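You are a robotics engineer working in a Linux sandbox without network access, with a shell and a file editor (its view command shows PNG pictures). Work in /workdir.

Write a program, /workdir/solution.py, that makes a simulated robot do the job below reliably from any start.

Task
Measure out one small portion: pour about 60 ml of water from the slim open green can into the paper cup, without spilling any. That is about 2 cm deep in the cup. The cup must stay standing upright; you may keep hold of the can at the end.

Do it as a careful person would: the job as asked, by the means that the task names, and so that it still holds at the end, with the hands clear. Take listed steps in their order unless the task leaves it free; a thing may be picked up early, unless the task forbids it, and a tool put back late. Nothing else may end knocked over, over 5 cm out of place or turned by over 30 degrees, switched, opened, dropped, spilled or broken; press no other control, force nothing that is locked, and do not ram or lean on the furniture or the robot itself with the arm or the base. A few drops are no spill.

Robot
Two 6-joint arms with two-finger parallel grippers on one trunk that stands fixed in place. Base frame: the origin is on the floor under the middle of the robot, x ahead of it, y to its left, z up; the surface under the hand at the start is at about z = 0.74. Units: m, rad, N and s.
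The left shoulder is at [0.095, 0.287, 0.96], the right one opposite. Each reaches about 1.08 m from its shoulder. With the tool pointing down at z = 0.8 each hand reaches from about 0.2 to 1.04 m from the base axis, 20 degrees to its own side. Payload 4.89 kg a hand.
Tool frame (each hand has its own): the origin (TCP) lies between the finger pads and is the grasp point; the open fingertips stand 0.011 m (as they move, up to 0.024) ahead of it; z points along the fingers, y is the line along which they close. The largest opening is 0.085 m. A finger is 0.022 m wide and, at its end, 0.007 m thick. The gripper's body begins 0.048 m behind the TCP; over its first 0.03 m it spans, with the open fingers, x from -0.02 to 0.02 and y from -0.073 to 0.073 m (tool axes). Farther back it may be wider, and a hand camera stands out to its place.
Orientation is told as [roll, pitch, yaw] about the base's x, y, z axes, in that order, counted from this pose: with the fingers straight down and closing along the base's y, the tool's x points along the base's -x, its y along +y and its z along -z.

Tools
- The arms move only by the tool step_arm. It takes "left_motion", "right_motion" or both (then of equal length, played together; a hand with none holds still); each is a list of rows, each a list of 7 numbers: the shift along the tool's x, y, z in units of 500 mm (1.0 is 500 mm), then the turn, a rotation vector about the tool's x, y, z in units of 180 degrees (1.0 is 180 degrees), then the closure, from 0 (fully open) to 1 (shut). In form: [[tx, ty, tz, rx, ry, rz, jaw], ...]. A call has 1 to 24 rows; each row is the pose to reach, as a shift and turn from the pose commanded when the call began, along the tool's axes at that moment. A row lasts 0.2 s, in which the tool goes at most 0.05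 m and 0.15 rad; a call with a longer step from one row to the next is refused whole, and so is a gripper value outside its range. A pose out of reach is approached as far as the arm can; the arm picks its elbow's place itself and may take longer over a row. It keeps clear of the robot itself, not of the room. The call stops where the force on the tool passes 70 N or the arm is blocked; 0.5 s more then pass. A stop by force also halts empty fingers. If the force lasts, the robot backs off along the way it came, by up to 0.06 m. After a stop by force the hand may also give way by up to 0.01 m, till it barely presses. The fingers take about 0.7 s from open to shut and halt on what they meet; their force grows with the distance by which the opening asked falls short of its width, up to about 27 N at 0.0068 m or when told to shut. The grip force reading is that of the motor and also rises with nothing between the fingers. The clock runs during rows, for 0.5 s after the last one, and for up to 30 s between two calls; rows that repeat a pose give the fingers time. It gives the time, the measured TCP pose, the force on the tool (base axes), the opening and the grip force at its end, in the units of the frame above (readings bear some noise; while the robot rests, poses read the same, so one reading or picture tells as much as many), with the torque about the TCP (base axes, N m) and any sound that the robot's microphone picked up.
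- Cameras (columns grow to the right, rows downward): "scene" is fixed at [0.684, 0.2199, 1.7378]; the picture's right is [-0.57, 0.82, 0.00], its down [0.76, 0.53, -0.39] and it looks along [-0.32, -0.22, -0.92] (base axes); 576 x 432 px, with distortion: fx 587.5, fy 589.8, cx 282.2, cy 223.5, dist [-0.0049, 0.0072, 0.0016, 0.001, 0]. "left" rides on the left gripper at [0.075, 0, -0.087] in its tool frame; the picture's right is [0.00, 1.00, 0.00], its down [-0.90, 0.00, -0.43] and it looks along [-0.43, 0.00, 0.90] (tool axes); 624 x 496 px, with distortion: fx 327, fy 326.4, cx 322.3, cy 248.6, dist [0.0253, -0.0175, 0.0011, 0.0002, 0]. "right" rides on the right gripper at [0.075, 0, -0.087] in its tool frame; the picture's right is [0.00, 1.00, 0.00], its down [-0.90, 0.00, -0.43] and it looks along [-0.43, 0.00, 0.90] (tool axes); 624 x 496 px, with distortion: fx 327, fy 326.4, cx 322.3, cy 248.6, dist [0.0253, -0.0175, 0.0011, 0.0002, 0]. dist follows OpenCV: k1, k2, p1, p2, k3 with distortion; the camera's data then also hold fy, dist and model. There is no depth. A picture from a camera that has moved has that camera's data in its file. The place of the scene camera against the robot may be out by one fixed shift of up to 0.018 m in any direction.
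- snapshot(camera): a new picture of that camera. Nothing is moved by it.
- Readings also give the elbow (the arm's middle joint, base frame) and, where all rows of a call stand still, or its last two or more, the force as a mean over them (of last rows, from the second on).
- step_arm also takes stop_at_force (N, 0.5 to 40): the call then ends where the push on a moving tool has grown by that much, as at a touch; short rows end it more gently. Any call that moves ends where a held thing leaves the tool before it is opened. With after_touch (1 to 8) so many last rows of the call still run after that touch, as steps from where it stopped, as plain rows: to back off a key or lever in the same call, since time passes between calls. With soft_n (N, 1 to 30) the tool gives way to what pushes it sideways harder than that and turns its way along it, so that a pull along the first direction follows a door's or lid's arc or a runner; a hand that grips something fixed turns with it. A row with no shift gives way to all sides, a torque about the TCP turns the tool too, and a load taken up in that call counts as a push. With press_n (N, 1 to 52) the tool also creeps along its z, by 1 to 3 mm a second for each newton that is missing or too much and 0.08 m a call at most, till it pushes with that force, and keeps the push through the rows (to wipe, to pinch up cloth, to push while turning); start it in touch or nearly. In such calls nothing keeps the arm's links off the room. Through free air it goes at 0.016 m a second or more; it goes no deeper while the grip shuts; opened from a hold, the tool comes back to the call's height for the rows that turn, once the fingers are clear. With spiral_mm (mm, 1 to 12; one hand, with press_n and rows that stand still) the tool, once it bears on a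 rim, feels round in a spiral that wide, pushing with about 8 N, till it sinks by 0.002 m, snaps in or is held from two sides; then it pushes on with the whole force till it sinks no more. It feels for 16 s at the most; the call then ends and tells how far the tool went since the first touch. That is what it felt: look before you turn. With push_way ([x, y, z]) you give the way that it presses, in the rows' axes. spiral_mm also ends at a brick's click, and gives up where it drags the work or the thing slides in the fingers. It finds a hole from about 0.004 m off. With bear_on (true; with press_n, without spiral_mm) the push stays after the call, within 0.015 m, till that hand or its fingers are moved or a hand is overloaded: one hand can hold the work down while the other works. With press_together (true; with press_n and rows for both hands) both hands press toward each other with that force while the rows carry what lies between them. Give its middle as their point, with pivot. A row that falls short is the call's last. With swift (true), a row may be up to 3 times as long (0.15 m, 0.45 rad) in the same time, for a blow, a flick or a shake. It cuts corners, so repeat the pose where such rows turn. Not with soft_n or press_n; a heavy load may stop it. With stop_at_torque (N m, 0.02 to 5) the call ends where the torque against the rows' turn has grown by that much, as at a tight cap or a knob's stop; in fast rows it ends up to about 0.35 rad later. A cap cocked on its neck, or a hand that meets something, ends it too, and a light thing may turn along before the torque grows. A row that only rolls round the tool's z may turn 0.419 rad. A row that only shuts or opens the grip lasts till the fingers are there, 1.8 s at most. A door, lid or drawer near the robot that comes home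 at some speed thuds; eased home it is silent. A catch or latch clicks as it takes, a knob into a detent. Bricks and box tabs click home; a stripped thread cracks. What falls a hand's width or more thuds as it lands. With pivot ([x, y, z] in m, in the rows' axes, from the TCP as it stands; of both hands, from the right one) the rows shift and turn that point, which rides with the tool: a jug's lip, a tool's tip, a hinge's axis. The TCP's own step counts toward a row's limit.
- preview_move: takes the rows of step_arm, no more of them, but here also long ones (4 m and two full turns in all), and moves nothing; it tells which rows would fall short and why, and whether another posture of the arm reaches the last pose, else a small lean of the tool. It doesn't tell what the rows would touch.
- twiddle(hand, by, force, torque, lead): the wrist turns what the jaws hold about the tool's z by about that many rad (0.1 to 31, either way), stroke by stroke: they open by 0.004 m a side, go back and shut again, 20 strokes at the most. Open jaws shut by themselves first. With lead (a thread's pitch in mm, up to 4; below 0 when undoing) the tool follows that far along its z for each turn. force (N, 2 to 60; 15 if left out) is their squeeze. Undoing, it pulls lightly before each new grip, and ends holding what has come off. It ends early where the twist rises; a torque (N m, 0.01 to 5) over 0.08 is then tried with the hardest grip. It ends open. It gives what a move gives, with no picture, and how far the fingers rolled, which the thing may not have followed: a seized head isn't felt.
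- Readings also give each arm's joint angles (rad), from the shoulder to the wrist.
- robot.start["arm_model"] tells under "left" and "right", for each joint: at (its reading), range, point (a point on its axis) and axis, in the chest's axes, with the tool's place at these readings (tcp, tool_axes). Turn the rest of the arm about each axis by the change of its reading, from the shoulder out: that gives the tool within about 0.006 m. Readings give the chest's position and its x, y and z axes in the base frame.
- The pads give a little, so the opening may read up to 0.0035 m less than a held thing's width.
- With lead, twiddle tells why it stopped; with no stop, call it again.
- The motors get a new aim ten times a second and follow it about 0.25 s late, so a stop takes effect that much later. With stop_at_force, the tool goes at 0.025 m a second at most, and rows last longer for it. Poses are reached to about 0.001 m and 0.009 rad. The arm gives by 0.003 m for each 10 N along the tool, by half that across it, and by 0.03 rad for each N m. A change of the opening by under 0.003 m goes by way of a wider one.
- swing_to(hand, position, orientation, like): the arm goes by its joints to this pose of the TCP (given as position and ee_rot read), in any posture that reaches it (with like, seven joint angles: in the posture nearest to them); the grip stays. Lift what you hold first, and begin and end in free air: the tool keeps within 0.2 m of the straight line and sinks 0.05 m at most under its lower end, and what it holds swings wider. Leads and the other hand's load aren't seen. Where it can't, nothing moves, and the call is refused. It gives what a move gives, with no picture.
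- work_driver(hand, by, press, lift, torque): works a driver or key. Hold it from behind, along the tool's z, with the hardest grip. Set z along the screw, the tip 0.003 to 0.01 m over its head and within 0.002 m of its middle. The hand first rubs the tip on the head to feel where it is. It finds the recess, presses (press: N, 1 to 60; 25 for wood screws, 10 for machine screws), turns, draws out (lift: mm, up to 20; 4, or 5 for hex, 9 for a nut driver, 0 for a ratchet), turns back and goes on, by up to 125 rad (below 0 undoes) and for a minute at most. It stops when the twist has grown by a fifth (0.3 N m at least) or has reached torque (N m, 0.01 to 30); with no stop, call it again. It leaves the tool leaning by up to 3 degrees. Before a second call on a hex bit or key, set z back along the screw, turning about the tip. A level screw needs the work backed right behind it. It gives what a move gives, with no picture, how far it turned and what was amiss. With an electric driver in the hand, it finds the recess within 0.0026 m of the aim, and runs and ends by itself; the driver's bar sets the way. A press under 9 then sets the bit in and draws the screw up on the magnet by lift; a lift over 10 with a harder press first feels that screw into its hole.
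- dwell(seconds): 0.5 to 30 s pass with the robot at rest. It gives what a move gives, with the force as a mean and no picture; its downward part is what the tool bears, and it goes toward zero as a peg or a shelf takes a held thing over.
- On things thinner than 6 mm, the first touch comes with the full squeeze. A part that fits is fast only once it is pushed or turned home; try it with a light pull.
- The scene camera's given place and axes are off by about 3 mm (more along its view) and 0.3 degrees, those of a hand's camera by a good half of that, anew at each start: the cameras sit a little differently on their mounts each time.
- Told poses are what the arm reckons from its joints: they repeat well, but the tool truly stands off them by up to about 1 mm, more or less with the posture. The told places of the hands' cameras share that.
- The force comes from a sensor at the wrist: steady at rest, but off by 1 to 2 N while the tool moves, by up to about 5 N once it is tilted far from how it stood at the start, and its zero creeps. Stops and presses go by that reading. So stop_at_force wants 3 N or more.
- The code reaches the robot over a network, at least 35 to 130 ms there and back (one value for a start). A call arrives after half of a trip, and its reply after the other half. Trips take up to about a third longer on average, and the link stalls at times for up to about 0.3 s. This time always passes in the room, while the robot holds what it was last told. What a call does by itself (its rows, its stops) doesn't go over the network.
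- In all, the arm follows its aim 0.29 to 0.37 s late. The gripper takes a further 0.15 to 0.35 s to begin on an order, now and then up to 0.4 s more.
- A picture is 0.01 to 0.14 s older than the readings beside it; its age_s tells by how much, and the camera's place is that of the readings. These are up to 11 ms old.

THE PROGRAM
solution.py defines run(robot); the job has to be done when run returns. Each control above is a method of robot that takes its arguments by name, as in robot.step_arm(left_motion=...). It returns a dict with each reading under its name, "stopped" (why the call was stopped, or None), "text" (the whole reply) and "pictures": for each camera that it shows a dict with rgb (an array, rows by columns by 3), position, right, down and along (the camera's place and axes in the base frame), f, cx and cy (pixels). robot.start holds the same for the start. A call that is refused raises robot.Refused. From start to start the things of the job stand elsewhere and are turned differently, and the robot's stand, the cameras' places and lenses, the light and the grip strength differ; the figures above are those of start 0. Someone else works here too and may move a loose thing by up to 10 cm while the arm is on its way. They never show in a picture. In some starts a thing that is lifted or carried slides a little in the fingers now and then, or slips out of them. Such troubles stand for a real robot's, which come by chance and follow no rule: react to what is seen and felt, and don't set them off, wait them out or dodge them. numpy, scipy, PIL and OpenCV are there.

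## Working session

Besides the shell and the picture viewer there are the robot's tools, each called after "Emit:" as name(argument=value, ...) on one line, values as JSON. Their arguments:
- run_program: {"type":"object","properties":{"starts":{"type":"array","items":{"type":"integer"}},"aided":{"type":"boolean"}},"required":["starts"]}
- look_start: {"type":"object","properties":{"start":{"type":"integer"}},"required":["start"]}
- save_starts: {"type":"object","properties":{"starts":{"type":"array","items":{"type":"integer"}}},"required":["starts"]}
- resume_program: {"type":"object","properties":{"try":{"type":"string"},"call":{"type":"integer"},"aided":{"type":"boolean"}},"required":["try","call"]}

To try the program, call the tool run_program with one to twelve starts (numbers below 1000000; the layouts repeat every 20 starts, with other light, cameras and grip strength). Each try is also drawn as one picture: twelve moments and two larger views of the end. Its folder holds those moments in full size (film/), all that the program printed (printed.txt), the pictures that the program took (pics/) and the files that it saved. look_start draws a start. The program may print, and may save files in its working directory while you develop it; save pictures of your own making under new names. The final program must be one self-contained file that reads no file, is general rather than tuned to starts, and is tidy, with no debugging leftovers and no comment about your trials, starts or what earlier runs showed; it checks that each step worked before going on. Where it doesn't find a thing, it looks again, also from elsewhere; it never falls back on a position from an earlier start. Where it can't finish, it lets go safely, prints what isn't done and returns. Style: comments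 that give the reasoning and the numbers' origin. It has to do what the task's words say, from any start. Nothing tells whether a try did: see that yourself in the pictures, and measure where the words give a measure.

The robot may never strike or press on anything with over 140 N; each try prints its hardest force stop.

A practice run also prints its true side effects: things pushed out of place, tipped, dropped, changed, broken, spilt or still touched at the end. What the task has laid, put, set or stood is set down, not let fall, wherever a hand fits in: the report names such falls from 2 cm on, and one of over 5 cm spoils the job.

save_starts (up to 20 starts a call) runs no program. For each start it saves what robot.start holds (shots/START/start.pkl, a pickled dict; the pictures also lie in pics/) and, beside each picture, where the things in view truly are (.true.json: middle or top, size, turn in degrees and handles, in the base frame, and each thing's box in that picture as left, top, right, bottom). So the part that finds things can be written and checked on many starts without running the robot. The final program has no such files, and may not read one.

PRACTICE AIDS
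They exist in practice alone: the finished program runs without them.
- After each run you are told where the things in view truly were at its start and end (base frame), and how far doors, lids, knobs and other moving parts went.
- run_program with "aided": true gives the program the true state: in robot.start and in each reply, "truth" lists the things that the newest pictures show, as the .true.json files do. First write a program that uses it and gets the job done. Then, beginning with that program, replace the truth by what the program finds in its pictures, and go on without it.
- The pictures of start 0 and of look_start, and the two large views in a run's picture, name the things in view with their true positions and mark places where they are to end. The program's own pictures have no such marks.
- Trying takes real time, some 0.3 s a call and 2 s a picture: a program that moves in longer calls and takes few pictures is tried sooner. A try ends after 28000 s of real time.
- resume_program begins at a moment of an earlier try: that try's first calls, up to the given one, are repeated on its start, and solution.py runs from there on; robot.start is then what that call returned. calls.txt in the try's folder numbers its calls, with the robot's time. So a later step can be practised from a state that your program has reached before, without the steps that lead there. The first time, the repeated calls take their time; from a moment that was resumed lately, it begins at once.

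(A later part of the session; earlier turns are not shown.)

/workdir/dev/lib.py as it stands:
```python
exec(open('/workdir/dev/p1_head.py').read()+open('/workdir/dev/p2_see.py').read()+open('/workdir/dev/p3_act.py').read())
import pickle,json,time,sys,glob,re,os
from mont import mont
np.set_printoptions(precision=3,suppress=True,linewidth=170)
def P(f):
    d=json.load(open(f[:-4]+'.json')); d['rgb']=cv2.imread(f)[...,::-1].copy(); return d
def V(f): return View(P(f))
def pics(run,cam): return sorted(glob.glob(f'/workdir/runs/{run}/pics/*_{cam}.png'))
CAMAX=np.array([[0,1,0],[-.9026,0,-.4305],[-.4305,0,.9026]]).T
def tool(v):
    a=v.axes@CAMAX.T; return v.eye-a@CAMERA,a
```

```bash
cd /workdir/dev; python3 summ.py 012 | cut -c1-420
```

```text
012_start2 can 0.46 0.58 0.70 0.65 cup 0.71 0.71 hole ['136 0.68'] held ['75/-6', '74/-10'] floor ['-2.5'] prev 0 head ['38'] norim 0
    water 124.3 -> 106.1 10?(0) 20?(0) 30?(3) 16(3) 20(4) 22(4) 40(5) 40(5) 45(4) 42(5) 47(4) 46(4) 68(7) 71(8) tilt 85.74
012_start4 can 0.45 0.58 0.70 0.66 cup 0.75 0.70 hole ['134 0.60'] held ['72/-8'] floor ['0.3'] prev 0 head ['40'] norim 0
    water 100.8 -> 109.3 10?(1) 13(3) 26(5) 33(8) 33(7) 37(7) 39(8) 54(7) 58(7) 59(8) 59(8) tilt 84.38
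012_start5 can 0.40 0.57 0.68 0.63 cup 0.79 0.71 hole ['133 0.64'] held ['72/-8'] floor ['-1.0'] prev 0 head ['38'] norim 0
    water 116.6 -> 113.8 10?(1) 20?(5) 11(5) 21(5) 30(7) 29(7) 36(7) 38(7) 52(8) 54(8) 56(8) 58(8) 63(7) 63(7) tilt 84.18
012_start7 can 0.43 0.54 0.65 0.64 cup 0.72 0.67 hole ['134 0.60'] held ['75/-8'] floor ['-1.5'] prev 0 head ['38'] norim 0
    water 99.3 -> 114.7 10?(4) 15(4) 20(6) 19(6) 26(6) 26(6) 38(6) 48(9) 49(8) 53(8) 58(8) 61(8) 62(8) tilt 84.07
012_start12 can 0.44 0.57 0.66 0.21 cup 0.77 0.70 hole ['136 0.63', '142 0.41'] held ['73/-9', '70/-1', '32/-7', '74/-11'] floor ['-1.0'] prev 0 head ['26'] norim 0
    water 113.8 -> 114.6 10?(1) 20?(8) 16(6) 29(6) 31(6) 36(6) 37(7) 54(9) 58(9) 61(8) 61(8) tilt 84.07
012_start13 can 0.48 0.60 0.65 0.65 cup 0.79 0.71 hole ['129 0.70'] held ['77/-11'] floor ['-1.5'] prev 0 head ['38'] norim 0
    water 104.8 -> 113.8 10?(1) 20?(2) 21(4) 28(4) 41(7) 41(8) 50(7) 55(7) 55(7) 62(7) 62(8) tilt 84.19
012_start23 can 0.46 0.60 0.68 0.64 cup 0.70 0.61 hole ['135 0.61'] held ['73/-7', '63/-16'] floor ['-1.7'] prev 0 head ['52'] norim 0
    water 103.1 -> 111.6 10?(2) 20?(3) 26(5) 33(7) 34(7) 42(7) 40(7) 53(7) 58(7) 60(7) 60(8) tilt 83.95
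012_start26 can 0.42 0.56 0.66 0.63 cup 0.77 0.68 hole ['132 0.66'] held ['75/-10', '74/-7'] floor ['-0.5'] prev 0 head ['70'] norim 0
    water 92.5 -> 106.5 11(4) 10(5) 25(6) 26(5) 33(4) 36(5) 50(7) 54(7) 56(7) 57(7) 60(7) 63(8) tilt 85.00
```

```bash
cd /workdir/dev && ls && cat build.sh && cat p1_head.py && cat p3_act.py
```

```text
an1.py
an2.py
an3.py
an4.py
an5.py
an6.py
base.py
build.sh
cam.py
kin.py
lib.py
mont.py
mp.py
p1_head.py
p2_see.py
p3_act.py
p9_log.py
p9_weigh.py
slip.py
summ.py
t_bare.py
t_fine.py
t_hand.py
t_level.py
t_lv2.py
t_misc.py
t_near.py
t_rough.py
x_grip.py
#!/bin/bash
cd /workdir/dev; cat p1_head.py p2_see.py p3_act.py "$@" > ../solution.py; python3 -m py_compile ../solution.py; rm -rf ../__pycache__; wc -l ../solution.py
"""Pour about 60 ml of water from the slim green can into the paper cup.

The right hand takes the can from the side and rolls it over the cup in small steps.
The left camera looks into the cup and reads the depth off the far wall; the right
wrist weighs the can as a second measure. The right camera watches for the can sliding.
Lengths are in metres, angles in radians and volumes in millilitres.
"""
import contextlib
import functools

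import cv2
import numpy as np
from scipy import ndimage
from scipy.spatial.transform import Rotation

DEG = np.pi / 180
UP = np.array([0.0, 0.0, 1.0])

# From the description of the robot.
DESK = 0.74
TOOL_DOWN = np.diag([-1.0, 1.0, -1.0])      # tool axes at roll = pitch = yaw = 0
CAMERA = np.array([0.075, 0.0, -0.087])     # hand camera in the tool frame
OPENING = 0.085
# Outer edge of a finger round the can, in the tool frame: tip, pad's end, knuckle, body.
LOWER_FINGER = np.array([[0.011, -0.035, 0.02], [0.011, -0.035, -0.019], [0.014, -0.058, -0.035],
                         [0.02, -0.073, -0.048], [0.02, -0.073, -0.078]])

# The can, measured in rectified pictures. Heights count from its foot.
CAN_HEIGHT, CAN_RADIUS, LID_RADIUS = 0.155, 0.028, 0.0265
DARK_BAND_TOP, PAINT_TOP, GREEN_RING = 0.038, 0.1355, 0.1465
HOLE_OFFSET, HOLE_EDGE = 0.0145, 0.024      # from the lid's middle to the hole's middle and end
EMPTY_CAN = 14                              # grams, as usual for aluminium

# The cup, measured likewise: a cone with a raised floor and an orange sleeve.
CUP_HEIGHT, RIM_RADIUS, MOUTH_RADIUS = 0.111, 0.045, 0.0425
FLOOR_HEIGHT, FLOOR_RADIUS = 0.006, 0.029
FLARE = (MOUTH_RADIUS - FLOOR_RADIUS) / (CUP_HEIGHT - FLOOR_HEIGHT)

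# The portion. A step of under 3 ml (0.3 degrees) is finer than the arm can set.
PORTION, LEAST_STEP, SHORTFALL = 60, 3, 6
SETTLING = 1.0                              # seconds for a step's water to reach the cup
ATTEMPTS = 12
NUDGE = 0.12                                # a thing may be moved by 0.1 m; the rest is for error

# Least scores. The can scores from 0.4 up, at the hand from 0.55, and the cup from 0.65.
CAN_LIKENESS, CLOSE_LIKENESS, CUP_LIKENESS = 0.33, 0.48, 0.55

# The can is held at half its height, where the wrist clears the desk. The fingers are asked
# for 7 mm less than its width: the pads take up half of that, the rest gives half of the
# full squeeze, which would crush an open can.
GRIP_HEIGHT, GRIP_PITCH, GRIP_OPENING = 0.08, 5 * DEG, 2 * CAN_RADIUS - 0.007
HELD_LID = (CAN_HEIGHT - GRIP_HEIGHT) * np.array([np.cos(GRIP_PITCH), 0, -np.sin(GRIP_PITCH)])
LIFT = 0.04                                 # low, yet over flat things such as a keyboard
STEADY, GENTLE, TRICKLE = 0.4, 0.125, 0.04  # paces with water, as shares of the empty hand's

# The right arm works to the front left, in line with its forearm, with its wrist flipped so
# that the camera rides on top. The left hand keeps above the bottles on the desk.
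HEADING, HEADINGS = 38 * DEG, np.arange(6, 91, 2) * DEG
READY = np.array([0.55, -0.17, 1.05])
WRIST_FLIPPED = [0.25, 0.3, 0.0, 1.7, 1.1, -1.2, 0.0]
WATCH_HEIGHT = 0.24
LOOKOUTS = np.array([[0.45, 0.4, 1.15], [0.3, 0.15, 1.15], [0.55, 0.15, 1.15]])


def tilt_for(room):
    """The tilt at which the can just holds `room` ml, with the water up to the hole's edge."""
    radius, length = CAN_RADIUS - 0.0005, CAN_HEIGHT - 0.007     # less wall, lid and base
    tilts = np.arange(0, 90, 0.25) * DEG
    across, width = np.linspace(-radius, radius, 201, retstep=True)
    wet = np.clip(length - (HOLE_EDGE - across) * np.tan(tilts)[:, None], 0, length)
    held = 1e6 * wet @ (2 * np.sqrt(radius ** 2 - across ** 2) * width)
    return float(np.interp(-room, -held, tilts))


# ---------------------------------------------------------------- poses

def sideways(heading, pitch=GRIP_PITCH):
    """Tool axes with the fingers along `heading`, dipped by `pitch`, and the camera on top."""
    z = np.cos(pitch) * level(heading) - np.sin(pitch) * UP
    y = level(heading - np.pi / 2)
    return np.column_stack([np.cross(y, z), y, z])


def lid_pose(can, heading):
    """The right camera 0.22 m over the lid and a little short of it, to see the wall too."""
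    axes = sideways(heading, 35 * DEG)
    return can + (CAN_HEIGHT + 0.225) * UP - 0.11 * level(heading) - axes @ CAMERA, axes


def watch_pose(cup, azimuth, spin):
    """The left camera looking into the cup from `azimuth`, spun about its line of sight.

    A slant stretches the depth scale on the far wall; at 24 degrees the near rim still
    leaves the foot of that wall in sight. Aiming 5.5 degrees off the tool's z keeps the
    fingers out of the way.
    """
    slant, off_axis = 24 * DEG, 5.5 * DEG
    sight = -np.sin(slant) * level(azimuth) - np.cos(slant) * UP
    axes = (turn(spin * sight) @ turn((azimuth + np.pi) * UP)
            @ turn([0, off_axis - slant, 0]) @ TOOL_DOWN)
    fingertips = (np.array([[0, -0.05, 0.011], [0, 0.05, 0.011]]) - CAMERA) @ axes.T
    rise = WATCH_HEIGHT - fingertips[:, 2].min() - CUP_HEIGHT / 2
    return cup + CUP_HEIGHT / 2 * UP - sight * rise / np.cos(slant) - axes @ CAMERA, axes


def upright_pose(foot, heading, lid):
    """The hand holding the can upright on `foot`. `lid` is the lid's middle in the tool frame."""
    axes = sideways(heading)
    return foot + CAN_HEIGHT * UP - axes @ lid, axes


def pour_pose(cup, heading, lid, tilt):
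    """The hand rolled to its left by `tilt`, with the can's lip as low over the cup as
    the can and the lower finger allow."""
    axes = turn(-tilt * level(heading)) @ sideways(heading)
    lip = lid - [0, LID_RADIUS, 0]
    # Drops fall both ahead of the lip and up to 15 mm behind it, so the lip belongs near the
    # cup's middle. It stays back where a steep or a short-held can brings the finger close.
    short = np.interp(tilt, [60 * DEG, 75 * DEG], [0.02, 0.005]) + max(0.0, 0.07 - lid[0])
    position = cup + CUP_HEIGHT * UP - short * level(heading + np.pi / 2) - axes @ lip
    corners = np.vstack([lip, lip - [CAN_HEIGHT, 0, 0], LOWER_FINGER])
    underside = np.linspace(corners[:-1], corners[1:], 80).reshape(-1, 3) @ axes.T + position - cup
    # 12 mm of air over the rim; from 4 mm outside of it, the limit falls away steeply.
    outside = np.maximum(np.linalg.norm(underside[:, :2], axis=1) - RIM_RADIUS - 0.004, 0)
    return position + np.max(CUP_HEIGHT + 0.012 - 6 * outside - underside[:, 2]) * UP, axes


def clears_stand(position, axes):
    """Whether the wrist, 0.2 m behind the TCP, keeps 6 cm from the robot's stand (x < 0.16)."""
    return (position - 0.2 * axes[:, 2])[0] > 0.22


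def beside(cup, heading):
    """Where the can starts to roll. The lower finger swings toward the cup as it does, so
    this is 0.1 m short of where the hand pours."""
    return cup - 0.19 * level(heading + np.pi / 2)


def route(start, end, bow):
    """Stages of up to 5 cm from start to end, on a curve that bows to the left by `bow`."""
    parts = np.linspace(0, 1, int(np.linalg.norm(end - start) / 0.05) + 2)[1:, None]
    aside = np.cross(UP, unit(end - start))
    return start + parts * (end - start) + bow * np.sin(np.pi * parts) * aside


# ---------------------------------------------------------------- the robot

class Unfinished(Exception):
    """The job cannot go on; the text says why."""


class Slipped(Exception):
    """The can has slid too far in the fingers to pour with, or has left them."""


class CupMoved(Exception):
    """The cup no longer stands where the pour was aimed."""


class Hand:
    """One arm. `position` and `axes` are its commanded pose, from which rows count."""

    def __init__(self, robot, name):
        self.robot, self.name, self.opening = robot, name, OPENING
        self.position, self.axes = self.measure(robot.start)

    def measure(self, reply):
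        self.width = reply[f"{self.name}_grip_width"]
        axes = Rotation.from_euler("xyz", reply[f"{self.name}_ee_rot"]).as_matrix() @ TOOL_DOWN
        return np.array(reply[f"{self.name}_position"], float), axes

    def way_to(self, position, axes):
        return position - self.position, Rotation.from_matrix(axes @ self.axes.T).as_rotvec()

    def motion(self, ways):
        rows = [[*(shift @ self.axes / 0.5), *(spin @ self.axes / np.pi), 1 - self.opening / OPENING]
                for shift, spin in ways]
        return {f"{self.name}_motion": np.array(rows).tolist()}

    def reaches(self, *poses):
        reply = self.robot.preview_move(**self.motion(self.way_to(*pose) for pose in poses))
        return "short" not in reply["text"]

    def arrive(self, reply, position, axes, may_touch=False):
        """Check a call's end. Poses are reached to 1 mm and 0.5 degrees: three times that
        calls for a new origin, ten times that is a fault."""
        self.position, self.axes = position, axes
        measured = self.measure(reply)
        shift, spin = self.way_to(*measured)
        miss = max(np.linalg.norm(shift) / 0.001, np.linalg.norm(spin) / (0.5 * DEG))
        if reply["stopped"] or miss > 3:
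            self.position, self.axes = measured
        if reply["stopped"] and self.opening < OPENING and not self.holds_can():
            raise Slipped
        if reply["stopped"] and not may_touch:
            raise Unfinished(f"the {self.name} arm was stopped ({reply['stopped']})")
        if not reply["stopped"] and miss > 10:
            raise Unfinished(f"the {self.name} arm did not get where it was sent")

    def move(self, position, axes=None, pace=1.0, **options):
        """Go straight to a pose; pace 1 is 80 % of the longest row."""
        axes = self.axes if axes is None else axes
        while True:
            shift, spin = self.way_to(position, axes)
            count = int(max(np.linalg.norm(shift) / 0.04, np.linalg.norm(spin) / 0.12) / pace) + 1
            parts = np.arange(1, min(count, 24) + 1) / count
            reply = self.robot.step_arm(**self.motion((t * shift, t * spin) for t in parts), **options)
            self.arrive(reply, self.position + parts[-1] * shift, turn(parts[-1] * spin) @ self.axes,
                        "stop_at_force" in options)
            if reply["stopped"] or count <= 24:
                return

    def swing(self, position, axes, joints):
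        angles = Rotation.from_matrix(axes @ TOOL_DOWN).as_euler("xyz")
        reply = self.robot.swing_to(hand=self.name, position=position.tolist(),
                                    orientation=angles.tolist(), like=joints)
        self.arrive(reply, position, axes)

    def grip(self, opening):
        self.opening = opening
        self.move(self.position)

    def holds_can(self):
        """The can halts the fingers; the pads let them read up to 3.5 mm under its width."""
        return self.opening < OPENING and abs(self.width - 2 * CAN_RADIUS) < 0.005

    def load(self):
        """Grams on the level hand, plus an offset. The force alone is too coarse for that,
        but the torque about the sensor, 0.14 m behind the TCP, is good to some 10 g."""
        grams = []
        for _ in range(4):
            reply = self.robot.dwell(seconds=0.5)
            torque = (np.array(reply[f"{self.name}_wrist_torque"])
                      + np.cross(0.14 * self.axes[:, 2], reply[f"{self.name}_wrist_force"]))
            grams.append(-torque @ self.axes[:, 1] / 0.14 / 9.81e-3)
        return float(np.mean(grams))


# ---------------------------------------------------------------- the job

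class Job:
    def __init__(self, robot):
        self.robot = robot
        self.left, self.right = Hand(robot, "left"), Hand(robot, "right")
        self.overviews = [View(picture) for picture in robot.start["pictures"].values()]
        self.can = self.cup = None      # their feet, where they last stood
        self.hole = None                # azimuth of the standing can's hole
        self.lid = HELD_LID             # middle of the held can's lid, in the tool frame
        self.heading = None             # of the right hand's fingers while it pours
        self.watching = False           # whether the left camera is over the cup
        self.way_in = []                # poses passed on the way over the cup
        self.dry_wall = None
        self.water = None               # ml in can and cup together
        self.poured, self.seen = 0.0, False     # ml in the cup; whether the camera saw them

    def look(self, camera):
        return View(self.robot.snapshot(camera=camera)["pictures"][camera])

    def do(self):
        self.left.move(LOOKOUTS[0], TOOL_DOWN)
        self.right.swing(READY, sideways(HEADING, 35 * DEG), WRIST_FLIPPED)
        self.overviews.append(self.look("right"))
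        for _ in range(ATTEMPTS):
            try:
                self.find_cup()
                if not self.right.holds_can():
                    self.take_can()
                    self.find_cup()     # a search for the can takes the left hand away
                self.pour()
            except Slipped:
                print("The can slid in the fingers; standing it down.")
                self.put_down()
            except CupMoved:
                print("The cup has moved; looking for it again.")
                # It may now be anywhere near. With 10 cm more, the can's foot clears it.
                self.watching = False
                self.left.move(self.left.position + 0.1 * UP)
                self.withdraw(rise=0.1)
            if self.poured >= PORTION - SHORTFALL:
                self.left.move(LOOKOUTS[0], TOOL_DOWN)
                return
        raise Unfinished(f"{ATTEMPTS} attempts were not enough")

    # ------------------------------------------------------------ finding

    def places(self, score, least, last_seen):
        """Places worth a close look: the last known one, then what the lookouts show."""
        yield from likely_places(self.overviews, score, least) if last_seen is None else [last_seen]
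        for lookout in LOOKOUTS:
            self.watching = False
            self.left.move(lookout, TOOL_DOWN)
            views = [self.look(camera) for camera in ("scene", "left", "right")]
            yield from likely_places(views, score, least)

    def find_can(self):
        if not any(map(self.inspect_can, self.places(can_score, CAN_LIKENESS, self.can))):
            raise Unfinished("no open can was found standing on the desk")

    def find_cup(self):
        if not (self.watching or any(map(self.watch_cup, self.places(cup_score, CUP_LIKENESS, self.cup)))):
            raise Unfinished("no cup was found standing where both hands can get at it")
        self.watching = True

    def inspect_can(self, place):
        """Look down on the lid for the can's place and its hole, if need be from other sides."""
        for heading in HEADING + np.array([0, -15, 15]) * DEG:
            pose = lid_pose(place, heading)
            if not self.right.reaches(pose):
                continue
            self.right.move(*pose)
            view = self.look("right")
            foot, score = fit_standing(view, can_score, place, NUDGE)
            if score < CAN_LIKENESS:
                continue
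            darkness = hole_darkness(view, foot)
            # The hole blackens a third of its patch or more, the tab's shadows under a tenth.
            if np.linalg.norm(foot - place) < 0.03 and darkness.max() > 0.2:
                self.can, self.hole = foot, darkness.argmax() * DEG
                return True
            place = foot
        return False

    def watch_cup(self, place):
        """Centre the left camera on the cup, if possible facing the side that the can comes
        from: the wall under the can is then in sight, and the hands are farthest apart."""
        heading = self.pour_heading(place)
        if heading is None:
            return False
        for aside in np.array([90, 60, 120, 30, 0]) * DEG:
            poses = (watch_pose(place, heading + aside, spin * DEG) for spin in (0, -45, 45, -90, 90))
            ways = ([(position + 0.05 * UP, axes), (position, axes)] for position, axes in poses)
            way = next((way for way in ways if self.left.reaches(*way)), None)
            if way is None:
                continue
            for pose in way:
                self.left.move(*pose)
            view = self.look("left")
            foot, score = fit_standing(view, cup_score, place, NUDGE, close=True)
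            if score < CUP_LIKENESS:
                continue
            if np.linalg.norm(foot - place) > 0.025:
                return self.watch_cup(foot)
            # Close to the left shoulder, the arm itself can get into the line of sight.
            if rim_in_sight(view, foot) and sleeve_score(view, foot) > 0.5:
                self.cup, self.heading = foot, heading
                return True
        return False

    # ------------------------------------------------------------ planning

    def clutter(self, feet, margin):
        """Share of the desk under a can, and `margin` round it, that is not known to be bare."""
        disc = grid([0.0, 0.0, 0.0], [1.0, 1.0, 0.0], 0.2)
        points = feet[:, None] + (CAN_RADIUS + margin) * disc[np.linalg.norm(disc, axis=1) <= 1]
        bare = bare_desk(self.overviews, points)
        if self.can is not None:        # the can hid the desk that it stood on
            bare |= np.linalg.norm(points - self.can, axis=-1) < CAN_RADIUS + 0.005
        return 1 - bare.mean(-1)

    def pour_heading(self, cup):
        """The heading nearest to the usual one that rolls the can over bare desk, not over
        the keyboard or the floor. A tenth of clutter weighs as much as 30 degrees."""
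        cost = self.clutter(beside(cup, HEADINGS), 0.015) + 0.2 * np.abs(HEADINGS - HEADING)
        for heading in HEADINGS[np.argsort(cost)]:
            poses = [upright_pose(beside(cup, heading) + LIFT * UP, heading, HELD_LID),
                     pour_pose(cup, heading, HELD_LID, 90 * DEG)]
            if clears_stand(*poses[1]) and self.right.reaches(*poses):
                return heading
        return None

    def grip_headings(self):
        """Headings on which the hand (0.073 m to each side) and the wrist pass the cup by 2 cm."""
        arm = self.can - np.linspace(0.05, 0.3, 26)[:, None, None] * level(HEADINGS)
        free = np.linalg.norm(arm - self.cup, axis=-1).min(0) > 0.073 + RIM_RADIUS + 0.02
        free &= [clears_stand(self.can, sideways(heading)) for heading in HEADINGS]
        if not free.any():
            raise Unfinished("there is no free way to the can")
        return HEADINGS[free]

    # ------------------------------------------------------------ the can

    def reach_for_can(self, heading):
        """Come down behind the can and put the fingers round it, with a look after each
        stage. False if it is over 1 cm from its place: the open fingers leave 14 mm a side."""
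        ahead = level(heading)
        # The first stage clears the can's top; the dip keeps its foot in the picture.
        for height in (CAN_HEIGHT + 0.06, GRIP_HEIGHT + 0.06):
            self.right.move(self.can + height * UP - 0.09 * ahead, sideways(heading, 15 * DEG))
            foot, score = fit_standing(self.look("right"), can_score, self.can, 0.01)
            if score < CAN_LIKENESS or np.linalg.norm(foot - self.can) > 0.01:
                return False
            self.can = foot
        # The last stage goes 3 mm past the can's axis, as the pads hold best toward the palm.
        for back in (0.09, 0.045, -0.003):
            self.right.move(self.can + GRIP_HEIGHT * UP - back * ahead, sideways(heading), pace=0.5)
            expected = (self.can + CAN_HEIGHT * UP - self.right.position) @ self.right.axes
            lid, score = fit_at_hand(self.look("right"), self.right, expected, [0.004, 0.006, 0.008])
            if score < CLOSE_LIKENESS or np.linalg.norm(lid - expected) > 0.01:
                return False
            self.can = on_desk(self.right.position + self.right.axes @ lid)
        self.lid = lid
        return True

    def take_can(self):
        """End with the can lifted, weighed, and its hole to the hand's left."""
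        for _ in range(ATTEMPTS):
            self.find_can()
            headings = self.grip_headings()
            errors = wrap(self.hole - np.pi / 2 - headings)
            heading, error = min(zip(headings, errors), key=lambda pair: abs(pair[1]))
            if self.reach_for_can(heading):
                empty_hand = self.right.load()
                self.right.grip(GRIP_OPENING)
            if not self.right.holds_can():
                self.let_go()
                continue
            # Up and a little back, away from whatever stands behind the can.
            self.carry(self.right.position + LIFT * UP - 0.015 * level(heading), pace=GENTLE)
            # Up to 15 degrees off, the hole's edge is within 1 mm of its lowest.
            if abs(error) < 15 * DEG:
                if self.water is None:
                    self.water = self.right.load() - empty_hand - EMPTY_CAN
                return
            # No free heading suits the hole: stand the can down turned, and take it anew.
            turned = headings[np.abs(headings - (HEADING - error)).argmin()]
            self.carry(*upright_pose(self.foot(), turned, self.lid))
            self.put_down()
        raise Unfinished("the can could not be taken with its hole to the side")

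    def foot(self):
        """Of the can while it is held upright."""
        return self.right.position + self.right.axes @ self.lid - CAN_HEIGHT * UP

    def check_grip(self):
        """Measure where the can sits in the fingers: near where it sat, else anywhere."""
        if not self.right.holds_can():
            raise Slipped
        view = self.look("right")
        lid, score = fit_at_hand(view, self.right, self.lid, [0.008, 0.002, 0.008])
        if score < CLOSE_LIKENESS:
            lid, score = fit_at_hand(view, self.right, [0.045, 0, 0], [0.04, 0.002, 0.024])
        if score < CLOSE_LIKENESS:
            raise Slipped
        if np.linalg.norm(lid - self.lid) > 0.003:      # less is the fit's own scatter
            self.lid = lid
        # With under 60 mm of can beyond the fingers, they would crowd the cup's rim. The
        # pads end 19 mm ahead of the TCP: half-way there, little is left to hold by.
        if lid[0] < 0.06 or lid[2] + lid[0] * np.tan(GRIP_PITCH) > 0.009:
            raise Slipped

    def carry(self, position, axes=None, pace=STEADY):
        self.right.move(position, axes, pace)
        self.check_grip()

    def withdraw(self, rise=0.0):
        """Retrace the way in: tilt back over the cup, leave it, and turn the can upright."""
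        way, self.way_in = self.way_in, []
        for position, axes in way[::-1] or [(self.right.position, self.right.axes)]:
            self.right.move(position + rise * UP, axes, STEADY)

    def put_down(self):
        """Stand the can on the nearest bare desk, by touch: a poor grip is not for carrying."""
        with contextlib.suppress(Slipped):
            self.withdraw()
            if self.right.holds_can():
                here = on_desk(self.foot())
                spots = on_desk(grid(here[:2], 0.15, 0.005))
                # Leave room for the fingers to open, and to come back, beside the cup.
                spots = spots[np.linalg.norm(spots - self.cup, axis=1) > 0.16]
                spot = spots[np.argmin(np.linalg.norm(spots - here, axis=1) + self.clutter(spots, 0.003))]
                if np.linalg.norm(spot - here) > 0.001:
                    self.right.move(self.right.position + 0.01 * UP, pace=GENTLE)
                    self.right.move(self.right.position + spot - here, pace=GENTLE)
                # 5 N stands well out of the sensor's 2 N of error.
                self.right.move(on_desk(self.right.position) + (GRIP_HEIGHT - 0.008) * UP,
                                pace=GENTLE, stop_at_force=5)
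        self.can = on_desk(self.foot())
        self.let_go()

    def let_go(self):
        """Open, and rise with the palm drawn off the can until the fingers clear its top."""
        self.right.grip(OPENING)
        away = on_desk(self.right.position - 0.02 * self.right.axes[:, 2])
        self.right.move(away + max(CAN_HEIGHT + 0.06, self.right.position[2] - DESK) * UP)

    # ------------------------------------------------------------ pouring

    def check_cup(self):
        """See that the cup stands where it stood, and give its far wall."""
        view = self.look("left")
        foot, score = fit_standing(view, cup_score, self.cup, 0.005, close=True)
        if score < CUP_LIKENESS or np.linalg.norm(foot - self.cup) > 0.005:
            raise CupMoved
        return far_wall(view, self.cup)

    def gauge(self, expected):
        """Read how much is in the cup. `expected` follows from the can's weight and tilt,
        and stands in as long as no water line shows."""
        depth, step = water_line(self.check_cup(), self.dry_wall)
        volume = volume_at(depth - floor_line(self.dry_wall))
        # A dry wall shows steps of up to 2 %. Under 10 ml the line merges with the floor's.
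        self.seen = step > 0.03 and volume > 10
        self.poured = volume if self.seen else max(expected, self.poured)

    def bring_over_cup(self):
        """Carry the can low over bare desk, with a look at grip and cup after each stage."""
        start, height = on_desk(self.foot()), max(self.foot()[2] - DESK, LIFT)
        end = beside(self.cup, self.heading)
        routes = [route(start, end, bow) for bow in (0, 0.025, -0.025, 0.05, -0.05)]
        feet = min(routes, key=lambda feet: self.clutter(feet, 0.015).sum())
        headings = np.linspace(azimuth_of(self.right.axes[:, 2]), self.heading, len(feet) + 1)
        for foot, heading in zip(feet, headings[1:]):
            self.check_cup()
            self.carry(*upright_pose(foot + height * UP, heading, self.lid))
        # With 150 ml of room to spare, no slosh reaches the hole before it is over the cup.
        position, axes = pour_pose(self.cup, self.heading, self.lid, tilt_for(self.water - self.poured + 150))
        for pose in (upright_pose(end + LIFT * UP, self.heading, self.lid),
                     (position + 0.09 * unit(end - self.cup), axes), (position, axes)):
            self.check_cup()
            self.way_in.append(pose)
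            self.carry(*pose)

    def tilt_to(self, room, pace):
        self.carry(*pour_pose(self.cup, self.heading, self.lid, tilt_for(room)), pace=pace)

    def pour(self):
        """Tilt in steps, each counted by how much less the can then has room for."""
        self.bring_over_cup()
        wall = self.check_cup()
        if self.dry_wall is None:
            self.dry_wall = wall
        room = self.water - self.poured + 50            # five times the weighing's error
        self.tilt_to(room, GENTLE)
        running = False
        while self.poured < PORTION - LEAST_STEP / 2:
            if not running:
                # Water cannot be taken back, so a step gives half of what is missing; 10 ml,
                # a degree of tilt, still leaves as a trickle.
                room -= np.clip((PORTION - self.poured) / 2, LEAST_STEP, 10)
                if room < 0:
                    raise Unfinished("the can has run dry")
                self.tilt_to(room, TRICKLE)
            self.robot.dwell(seconds=SETTLING)
            before = self.poured
            self.gauge(self.water - room)
            running = self.seen and self.poured > before + LEAST_STEP
            if running:                 # the can is full to the hole: better than any weighing
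                self.water = self.poured + room
        self.withdraw()
        self.gauge(self.poured)
        self.check_grip()

    def give_up(self):
        """Leave the can standing and the hand clear of it, as far as that can be done."""
        try:
            if self.right.opening < OPENING:
                self.put_down()
            else:
                self.let_go()
        except (Unfinished, self.robot.Refused) as trouble:
            print(f"The right hand could not be cleared: {trouble}.")


def run(robot):
    job = Job(robot)
    try:
        job.do()
    except (Unfinished, robot.Refused) as trouble:
        print(f"Not done: about {job.poured:.0f} of {PORTION} ml are poured, and {trouble}.")
        job.give_up()
        return
    measure = "the water line" if job.seen else "weight and tilt alone; no water line was seen"
    print(f"Poured about {job.poured:.0f} ml, going by {measure}.")
```

```bash
cd /workdir/dev && cat p2_see.py && cat p9_log.py && cat summ.py && cat t_lv2.py
```

```text
# ---------------------------------------------------------------- geometry

def turn(vector):
    return Rotation.from_rotvec(vector).as_matrix()


def level(azimuth):
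    """Horizontal unit vectors."""
    return np.stack([np.cos(azimuth), np.sin(azimuth), np.zeros_like(azimuth)], -1)


def azimuth_of(vector):
    return np.arctan2(vector[1], vector[0])


def unit(vectors):
    return vectors / (np.linalg.norm(vectors, axis=-1, keepdims=True) + 1e-12)


def wrap(angle):
    return (angle + np.pi) % (2 * np.pi) - np.pi


def on_desk(xy):
    xy = np.asarray(xy, float)[..., :2]
    return np.concatenate([xy, np.full_like(xy[..., :1], DESK)], -1)


def grid(middle, reach, step):
    axes = [m + s * np.arange(-round(r / s), round(r / s) + 1)
            for m, r, s in np.broadcast(middle, reach, step)]
    return np.stack(np.meshgrid(*axes, indexing="ij"), -1).reshape(-1, len(axes))


def peaks(points, scores, count, apart):
    """The best-scoring points that lie at least `apart` from each other."""
    scores, found = scores.copy(), []
    while len(found) < count and np.isfinite(scores.max()):
        found.append(points[scores.argmax()])
        scores[np.linalg.norm(points - found[-1], axis=1) < apart] = -np.inf
    return found


def in_batches(score, points, blur):
    return np.concatenate([score(points[i:i + 2000], blur) for i in range(0, len(points), 2000)])


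def best_fit(score, middle, reach, step, count=3):
    """Maximise score(candidates, blur): on a grid with blurred pictures, then sharply
    uphill from the grid's best peaks. Gives the best candidate and its score."""
    step = np.broadcast_to(step, np.shape(middle))
    points = grid(middle, reach, step)
    fits = []
    for point in peaks(points / step, in_batches(score, points, 2.0), count, 2.5):
        point = point * step
        for finer in (step / 2, step / 4, step / 10):
            for _ in range(6):
                near = grid(point, 2 * finer, finer)
                scores = score(near, 0.0)
                if scores.max() <= scores[len(near) // 2]:
                    break
                point = near[scores.argmax()]
        fits.append((point, float(scores.max())))
    return max(fits, key=lambda fit: fit[1])


# ---------------------------------------------------------------- pictures

class View:
    """One picture, with maps of edges and colours that can be read at points in space."""

    def __init__(self, picture):
        self.picture = picture
        self.eye = np.array(picture["position"], float)
        self.axes = np.array([picture[k] for k in ("right", "down", "along")], float).T
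        # In logarithms, brightness and colour cast are offsets; the 12 tames dark grain.
        self.log = np.log(np.asarray(picture["rgb"], np.float32) + 12)
        soft = cv2.GaussianBlur(self.log, (0, 0), 0.8)
        # The brighter half of every view is mostly the pale desk: it serves as white.
        light = soft.mean(-1)
        soft = soft - np.median(soft[light >= np.median(light)], axis=0)
        red, green, blue = cv2.split(soft)
        dx, dy = (cv2.Sobel(soft, cv2.CV_32F, *way, scale=1 / 8) for way in ((1, 0), (0, 1)))
        xx, yy, xy = (dx * dx).mean(-1), (dy * dy).mean(-1), (dx * dy).mean(-1)
        # Edge direction as a doubled angle. Its strength levels off from 2 % a pixel on,
        # so that a white rim on a pale desk counts nearly as much as a black keyboard.
        size = np.sqrt(xx + yy) + 1e-6
        self.maps = {"edge": np.dstack([xx - yy, 2 * xy]) / (size * (size + 0.02))[..., None],
                     "light": soft.mean(-1), "green": green - np.maximum(red, blue),
                     "not red": green - red, "orange": red - blue, "seen": np.ones_like(red)}

    def project(self, points):
        local = (points - self.eye) @ self.axes
        depth = np.maximum(local[..., 2], 1e-3)
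        x, y = local[..., 0] / depth, local[..., 1] / depth
        k1, k2, p1, p2, k3 = self.picture.get("dist", [0] * 5)
        r2 = np.minimum(x * x + y * y, 2.0)     # the lens model holds only inside the picture
        radial = 1 + r2 * (k1 + r2 * (k2 + r2 * k3))
        u = x * radial + 2 * p1 * x * y + p2 * (r2 + 2 * x * x)
        v = y * radial + p1 * (r2 + 2 * y * y) + 2 * p2 * x * y
        f = self.picture["f"]
        return np.stack([f * u + self.picture["cx"],
                         self.picture.get("fy", f) * v + self.picture["cy"]], -1)

    @staticmethod
    def pick(image, pixels):
        """Values of an image at pixels (..., n, 2); zero outside of it."""
        rows = pixels.reshape(-1, pixels.shape[-2], 2).astype(np.float32)
        values = cv2.remap(image, rows, None, cv2.INTER_LINEAR)
        return values.reshape(pixels.shape[:-1] + image.shape[2:])

    def layer(self, name, blur):
        if blur and (name, blur) not in self.maps:
            self.maps[name, blur] = cv2.GaussianBlur(self.maps[name], (0, 0), blur)
        return self.maps[name, blur] if blur else self.maps[name]

    def read(self, name, points, blur=0.0):
        return self.pick(self.layer(name, blur), self.project(points))

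    def edge(self, curves, blur):
        """How well edges follow each curve (..., n, 3): 1 along it, -1 across it."""
        pixels = self.project(curves)
        x, y = np.moveaxis(unit(np.gradient(pixels, axis=-2)), -1, 0)
        field = self.pick(self.layer("edge", blur), pixels)
        return -(field[..., 0] * (x * x - y * y) + field[..., 1] * 2 * x * y).mean(-1)


class Round:
    """Candidate poses of a round thing, for tracing curves on it as a camera sees it."""

    NEAR = np.linspace(-65, 65, 14) * DEG       # angle 0 faces the camera
    FULL = np.linspace(-180, 180, 48, endpoint=False) * DEG

    def __init__(self, view, feet, axes=UP):
        self.feet, self.axes = feet[:, None], np.broadcast_to(axes, feet.shape)[:, None]
        across = np.cross(self.axes, view.eye - self.feet)
        self.distance = np.linalg.norm(across, axis=-1)
        self.across = unit(across)
        self.facing = np.cross(self.across, self.axes)

    def curve(self, height, radius, angle):
        height, radius, angle = (np.asarray(a)[..., None] for a in (height, radius, angle))
        return (self.feet + height * self.axes
                + radius * (np.cos(angle) * self.facing + np.sin(angle) * self.across))

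    def outline(self, heights, radius):
        angle = np.arccos(np.minimum(radius / (self.distance + 1e-9), 1))
        return [self.curve(heights, radius, side * angle) for side in (-1, 1)]


def share(values, full):
    """Mean of values, each counted from -1 to 1, so that no single glint decides."""
    return np.clip(values / full, -1, 1).mean(-1)


def can_score(view, feet, blur, axes=UP, close=False):
    """Likeness to the can, up to about 1. From close by, the hand hides its lower half."""
    can = Round(view, feet, axes)

    def hue(height):
        return view.read("not red", can.curve(height, CAN_RADIUS, can.NEAR), blur)

    heights = np.linspace(0.095 if close else 0.02, 0.135, 14)
    sides = np.mean([view.edge(side, blur) for side in can.outline(heights, CAN_RADIUS)], 0)
    rim = view.edge(can.curve(CAN_HEIGHT, LID_RADIUS, can.FULL), blur)
    paint_ends = share(hue(PAINT_TOP - 0.0015) - hue(PAINT_TOP + 0.0015), 0.12)
    if close:
        ring = hue(GREEN_RING) - np.maximum(hue(GREEN_RING - 0.003), hue(GREEN_RING + 0.003))
        return (2 * rim + sides + paint_ends + share(ring, 0.12)) / 5
    body = can.curve(heights, CAN_RADIUS, np.resize([-0.6, 0.0, 0.6], len(heights)))
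    paint = share(view.read("green", body, blur) - 0.03, 0.06)
    band = view.edge(can.curve(DARK_BAND_TOP, CAN_RADIUS, can.NEAR), blur)
    return (2 * rim + sides + paint_ends + band + 2 * paint) / 7


def cup_score(view, feet, blur, close=False):
    """Likeness to the cup seen from above: a round rim, pale inside, darker deep down."""
    cup = Round(view, feet)

    def light(radius, angles):
        return view.read("light", cup.curve(CUP_HEIGHT, radius, angles))

    rim = view.edge(cup.curve(CUP_HEIGHT, RIM_RADIUS, cup.FULL), blur)
    if close:
        # The rolled rim then shows two edges 3 mm apart; the white ridge between them on
        # the near side tells which is which.
        ridge = light(0.044, cup.NEAR) - np.maximum(light(0.041, cup.NEAR), light(0.047, cup.NEAR))
        rim = (3 * rim + share(ridge, 0.3)) / 4
    inside = light(MOUTH_RADIUS, cup.FULL)
    deep = view.read("light", cup.curve(0.02, FLOOR_RADIUS, np.pi + cup.NEAR))
    shade = share(np.median(inside, axis=-1, keepdims=True) - deep, 0.25)
    return (4 * rim + shade + share(inside + 0.5, 0.3)) / 6


def sleeve_score(view, foot):
    """Share of the cup's near side on which its orange sleeve shows."""
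    cup = Round(view, foot[None])
    heights = np.linspace(0.02, 0.09, 20)
    lines = [view.read("orange", cup.curve(heights, 0.031 + FLARE * heights, angle)).max()
             for angle in cup.NEAR / 2]
    return float(np.mean(np.array(lines) > 0.25))


def rim_in_sight(view, foot):
    """Whether the rim shows all round as pale as the desk, give or take a quarter."""
    cup = Round(view, foot[None])
    ring = cup.curve(CUP_HEIGHT, RIM_RADIUS - np.array([[0], [0.001], [0.002]]), cup.FULL)
    return np.percentile(view.read("light", ring).max(0), 5) > -0.25


def likely_places(views, score, least):
    """The three best matches within the arms' reach, over all of these views, best first."""
    points = on_desk(grid([0.55, 0.0], [0.42, 0.6], 0.005))
    found = []
    for view in views:
        pixels = view.project(points + 0.1 * UP)
        seen = points[np.all((pixels > 0) & (pixels < view.log.shape[1::-1]), axis=1)]
        if not len(seen):
            continue
        rough = in_batches(functools.partial(score, view), seen, 1.5)
        found += [fit_standing(view, score, peak, 0.005) for peak in peaks(seen, rough, 5, 0.04)]
    found = [fit for fit in found if fit[1] >= least]
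    if not found:
        return []
    feet, scores = map(np.array, zip(*found))
    return peaks(feet, scores, 3, 0.06)


def fit_standing(view, score, near, reach, **options):
    """Foot and score of an upright thing within `reach` of a place."""
    xy, value = best_fit(lambda points, blur: score(view, on_desk(points), blur, **options),
                         near[:2], reach, 0.0025)
    return on_desk(xy), value


def fit_at_hand(view, hand, near, reach):
    """Tool-frame place and score of the lid of a can that is in or just before the fingers.
    Height is fitted too: this close, the camera mount's error of 2 mm is many pixels."""
    def score(fits, blur):
        pitch = fits[:, 3]              # between flat pads the can may lean one way only
        upward = np.column_stack([np.cos(pitch), 0 * pitch, -np.sin(pitch)]) @ hand.axes.T
        feet = hand.position + fits[:, :3] @ hand.axes.T - CAN_HEIGHT * upward
        # A lean toward the camera hardly shows, so a slight cost settles ties.
        return can_score(view, feet, blur, upward, close=True) - 3 * (pitch - GRIP_PITCH) ** 2

    fit, value = best_fit(score, [*near, GRIP_PITCH], [*reach, 0],
                          [0.001, 0.002, 0.002, 3 * DEG], count=5)
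    return fit[:3], value


def bare_desk(views, points):
    """Which points of the desk's plane show in any view as the pale, colourless desk."""
    return np.any([(view.read("light", points) > -0.5) & (view.read("seen", points) == 1)
                   & (np.abs(view.read("orange", points)) < 0.2) for view in views], axis=0)


def hole_darkness(view, foot):
    """For each whole degree of azimuth, the share of black in a hole-sized patch of the lid."""
    patch = grid([0.0, 0.0, 0.0], [0.009, 0.009, 0.0], 0.001)
    patch = patch[np.linalg.norm(patch, axis=1) < 0.009]
    lid = foot + (CAN_HEIGHT - 0.004) * UP      # the lid lies 4 mm under the rim
    light = view.read("light", lid + HOLE_OFFSET * level(np.arange(360) * DEG)[:, None] + patch)
    darkest, metal = np.percentile(light, [3, 60])
    black = light < min(darkest + 0.25 * (metal - darkest), metal - 0.25)
    return ndimage.gaussian_filter1d(black.mean(-1), 10, mode="wrap")


# ---------------------------------------------------------------- water in the cup

DEPTHS = np.arange(-0.008, 0.046, 0.00025)


def volume_at(depth):
    radius = FLOOR_RADIUS + FLARE * depth
    return 1e6 * np.pi * depth * (FLOOR_RADIUS ** 2 + FLOOR_RADIUS * radius + radius ** 2) / 3


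def far_wall(view, foot):
    """The inside of the cup's far wall, unrolled: DEPTHS by azimuth by log colour."""
    cup = Round(view, np.tile(foot, (len(DEPTHS), 1)))
    wall = cup.curve(FLOOR_HEIGHT + DEPTHS[:, None], FLOOR_RADIUS + FLARE * DEPTHS[:, None],
                     np.pi + np.arange(-50, 51) * DEG)
    return view.pick(view.log, view.project(wall))


def floor_line(wall):
    """Where the empty cup's floor meets its wall: the true zero of DEPTHS."""
    slope = np.abs(ndimage.gaussian_filter(wall.mean(-1), (2, 3), order=(1, 0))).mean(1)
    return DEPTHS[np.argmax(slope * (np.abs(DEPTHS) < 0.004))]


def water_line(wall, dry_wall):
    """Depth and size of the sharpest step in tint: water makes the wall bluer. The median
    along the wall ignores drops, and the step ignores changes of exposure."""
    change = wall - dry_wall
    tint = np.median(change[..., 2] - change[..., 0], axis=1)
    width = 6                                   # rows; 1.5 mm of depth is about one pixel
    step = -ndimage.gaussian_filter1d(tint, width, order=1) * width * np.sqrt(2 * np.pi)
    return DEPTHS[step.argmax()], step.max()


# ---- practice logging only
import sys as _sys
np.set_printoptions(precision=4, suppress=True, linewidth=170)
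_T = {}
_S = {}
_LOG = open('log.txt', 'w')
def _log(*a):
    print('%6.1f' % _S.get('time', 0), *a, file=_LOG); _LOG.flush()
class _Proxy:
    def __init__(s, r):
        s.r = r; s.start = r.start; s.Refused = r.Refused; s.up(r.start)
    def up(s, o):
        _S.update({k: v for k, v in o.items() if k not in ('pictures', 'text')})
        t = o.get('truth')
        if t:
            for x in (t.get('things', []) if isinstance(t, dict) else t): _T[x['name']] = x
        if o.get('stopped'): _log('STOP', o['stopped'], o.get('right_position'))
        return o
    def __getattr__(s, n):
        def call(**k):
            _S['calls'] = _S.get('calls', 0) + 1
            o = s.up(getattr(s.r, n)(**k))
            if n == 'preview_move' and 'short' in o['text']: _log('preview', o['text'][:150])
            return o
        return call
def _wrap(name, show):
    f = globals()[name]
    def g(*a, **k):
        r = f(*a, **k); m = show(r, _sys._getframe(1).f_code.co_name, *a, **k)
        if m: _log('#%d' % _S.get('calls', 0), m)
        return r
    globals()[name] = g
def _tilt():
    R = Rotation.from_euler('xyz', _S['right_ee_rot']).as_matrix() @ TOOL_DOWN
    return np.arccos(min(1, (R @ [np.cos(GRIP_PITCH), 0, -np.sin(GRIP_PITCH)])[2])) / DEG
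_wrap('fit_standing', lambda r, who, v, sc, near, reach, **k: None if who in ('likely_places', '<listcomp>') else f'{who} {sc.__name__} {r[0][:2]} d {np.round((r[0]-near)[:2]*1e3,1)} score {r[1]:.2f}')
_wrap('fit_at_hand', lambda r, who, *a: f'{"held" if who=="check_grip" else "near"} {np.round(r[0]*1e3,1)} score {r[1]:.2f} w {_S["right_grip_width"]} F {_S["right_grip_force"]} tilt {_tilt():.2f}')
_wrap('hole_darkness', lambda r, who, *a: f'hole {r.argmax()} {r.max():.2f}')
_wrap('likely_places', lambda r, who, v, sc, *a: f'likely {sc.__name__} {[x[:2] for x in r]}')
_wrap('sleeve_score', lambda r, *a: f'sleeve {r:.2f}')
_wrap('water_line', lambda r, who, w, d: f'LINE depth {r[0]*1e3:.1f} floor {floor_line(d)*1e3:.1f} step {r[1]:.3f} ml {volume_at(r[0]-floor_line(d)):.1f} tilt {_tilt():.2f}')
_wrap('rim_in_sight', lambda r, *a: f'rim {r}')
_ph = Job.pour_heading
def _p(self, cup):
    r = _ph(self, cup); _log('heading', r and round(r / DEG)); return r
Job.pour_heading = _p
_gauge = Job.gauge
def _g(self, expected):
    _gauge(self, expected); _S['job'] = self; _log(f'   gauge expected {expected:.1f} poured {self.poured:.1f} seen {self.seen} water {self.water:.1f}')
Job.gauge = _g
_run = run
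def run(robot):
    _run(_Proxy(robot))
import sys,re,glob,numpy as np
for d in sorted(sum([glob.glob(f'/workdir/runs/{a}*') for a in sys.argv[1:]],[]),key=lambda x:(x.split('_')[0],int(re.findall(r'start(\d+)',x)[0]))):
    t=open(d+'/log.txt').read()
    def mn(k): 
        v=[float(x) for x in re.findall(k+r'.*score (\S+)',t)]; return '%.2f'%min(v) if v else '-'
    held=[[float(y) for y in x.split()] for x in re.findall(r'held \[(.*?)\]',t)]
    hs=[];last=None
    for h in held:
        if last is None or np.abs(np.array(h)-last).max()>3.5: hs.append('%.0f/%.0f'%(h[0],h[2])); last=np.array(h)
    g=re.findall(r'step (\S+) ml \S+ tilt (\S+)\n.*poured (\S+) seen (\S+) water (\S+)',t)
    print(d.split('/')[-1],'can',mn('inspect_can'),mn('reach_for'),mn('near'),mn('held'),'cup',mn('watch_cup'),mn('check_cup'),'hole',re.findall(r'hole (\d+ \S+)',t),'held',hs,'floor',re.findall(r'floor (\S+)',t)[-1:], 'prev',t.count('preview'),'head',re.findall(r'heading (\S+)',t),'norim',t.count('rim False'))
    if g: print('    water',g[0][4],'->',g[-1][4],' '.join('%.0f%s(%.0f)'%(float(p),'' if s=='True' else '?',float(st)*100) for st,ti,p,s,w in g if float(p)>0),'tilt',g[-2][1],*re.findall(r'WEIGH.*',t),*[x[-40:] for x in re.findall(r'STOP[^;]*',t) if 'as was asked' not in x])
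from lib import *
rows=[]
for run in sys.argv[1:]:
    t=open(f'../runs/{run}/log.txt').read(); cup=on_desk([float(x) for x in re.findall(r'watch_cup cup_score \[(.*?)\]',t)[-1].split()])
    n=t.count('LINE'); fs=pics(run,'left'); dry=far_wall(V(fs[-n-1]),cup); a=[];b=[]
    for f in ([fs[-n-1]]+fs[-n+2:])[:8]:
        v=V(f); w=far_wall(v,cup); d,s=water_line(w,dry); c=v.project(cup+.06*UP).astype(int)
        im=cv2.resize(v.picture['rgb'][c[1]-55:c[1]+55,c[0]-55:c[0]+55,::-1],(190,190),interpolation=cv2.INTER_CUBIC); im=cv2.normalize(im,None,0,255,cv2.NORM_MINMAX)
        ch=cv2.GaussianBlur((w-dry)[...,2]-(w-dry)[...,0],(0,0),2); ch-=np.median(ch[-40:]); g=cv2.applyColorMap(np.clip(ch*1500+60,0,255).astype(np.uint8),cv2.COLORMAP_TURBO); g=cv2.resize(g,(190,108))
        y=int((d+.008)/.0005); cv2.line(g,(0,y),(25,y),(255,255,255),1); cv2.putText(im,'%.1f %.2f'%(d*1e3,s),(2,14),0,.5,(0,0,255),1)
        a.append(np.vstack([im,g]))
    while len(a)<8: a.append(a[0]*0)
    rows.append(np.hstack(a))
cv2.imwrite('../pics/m.png',np.vstack(rows))
```

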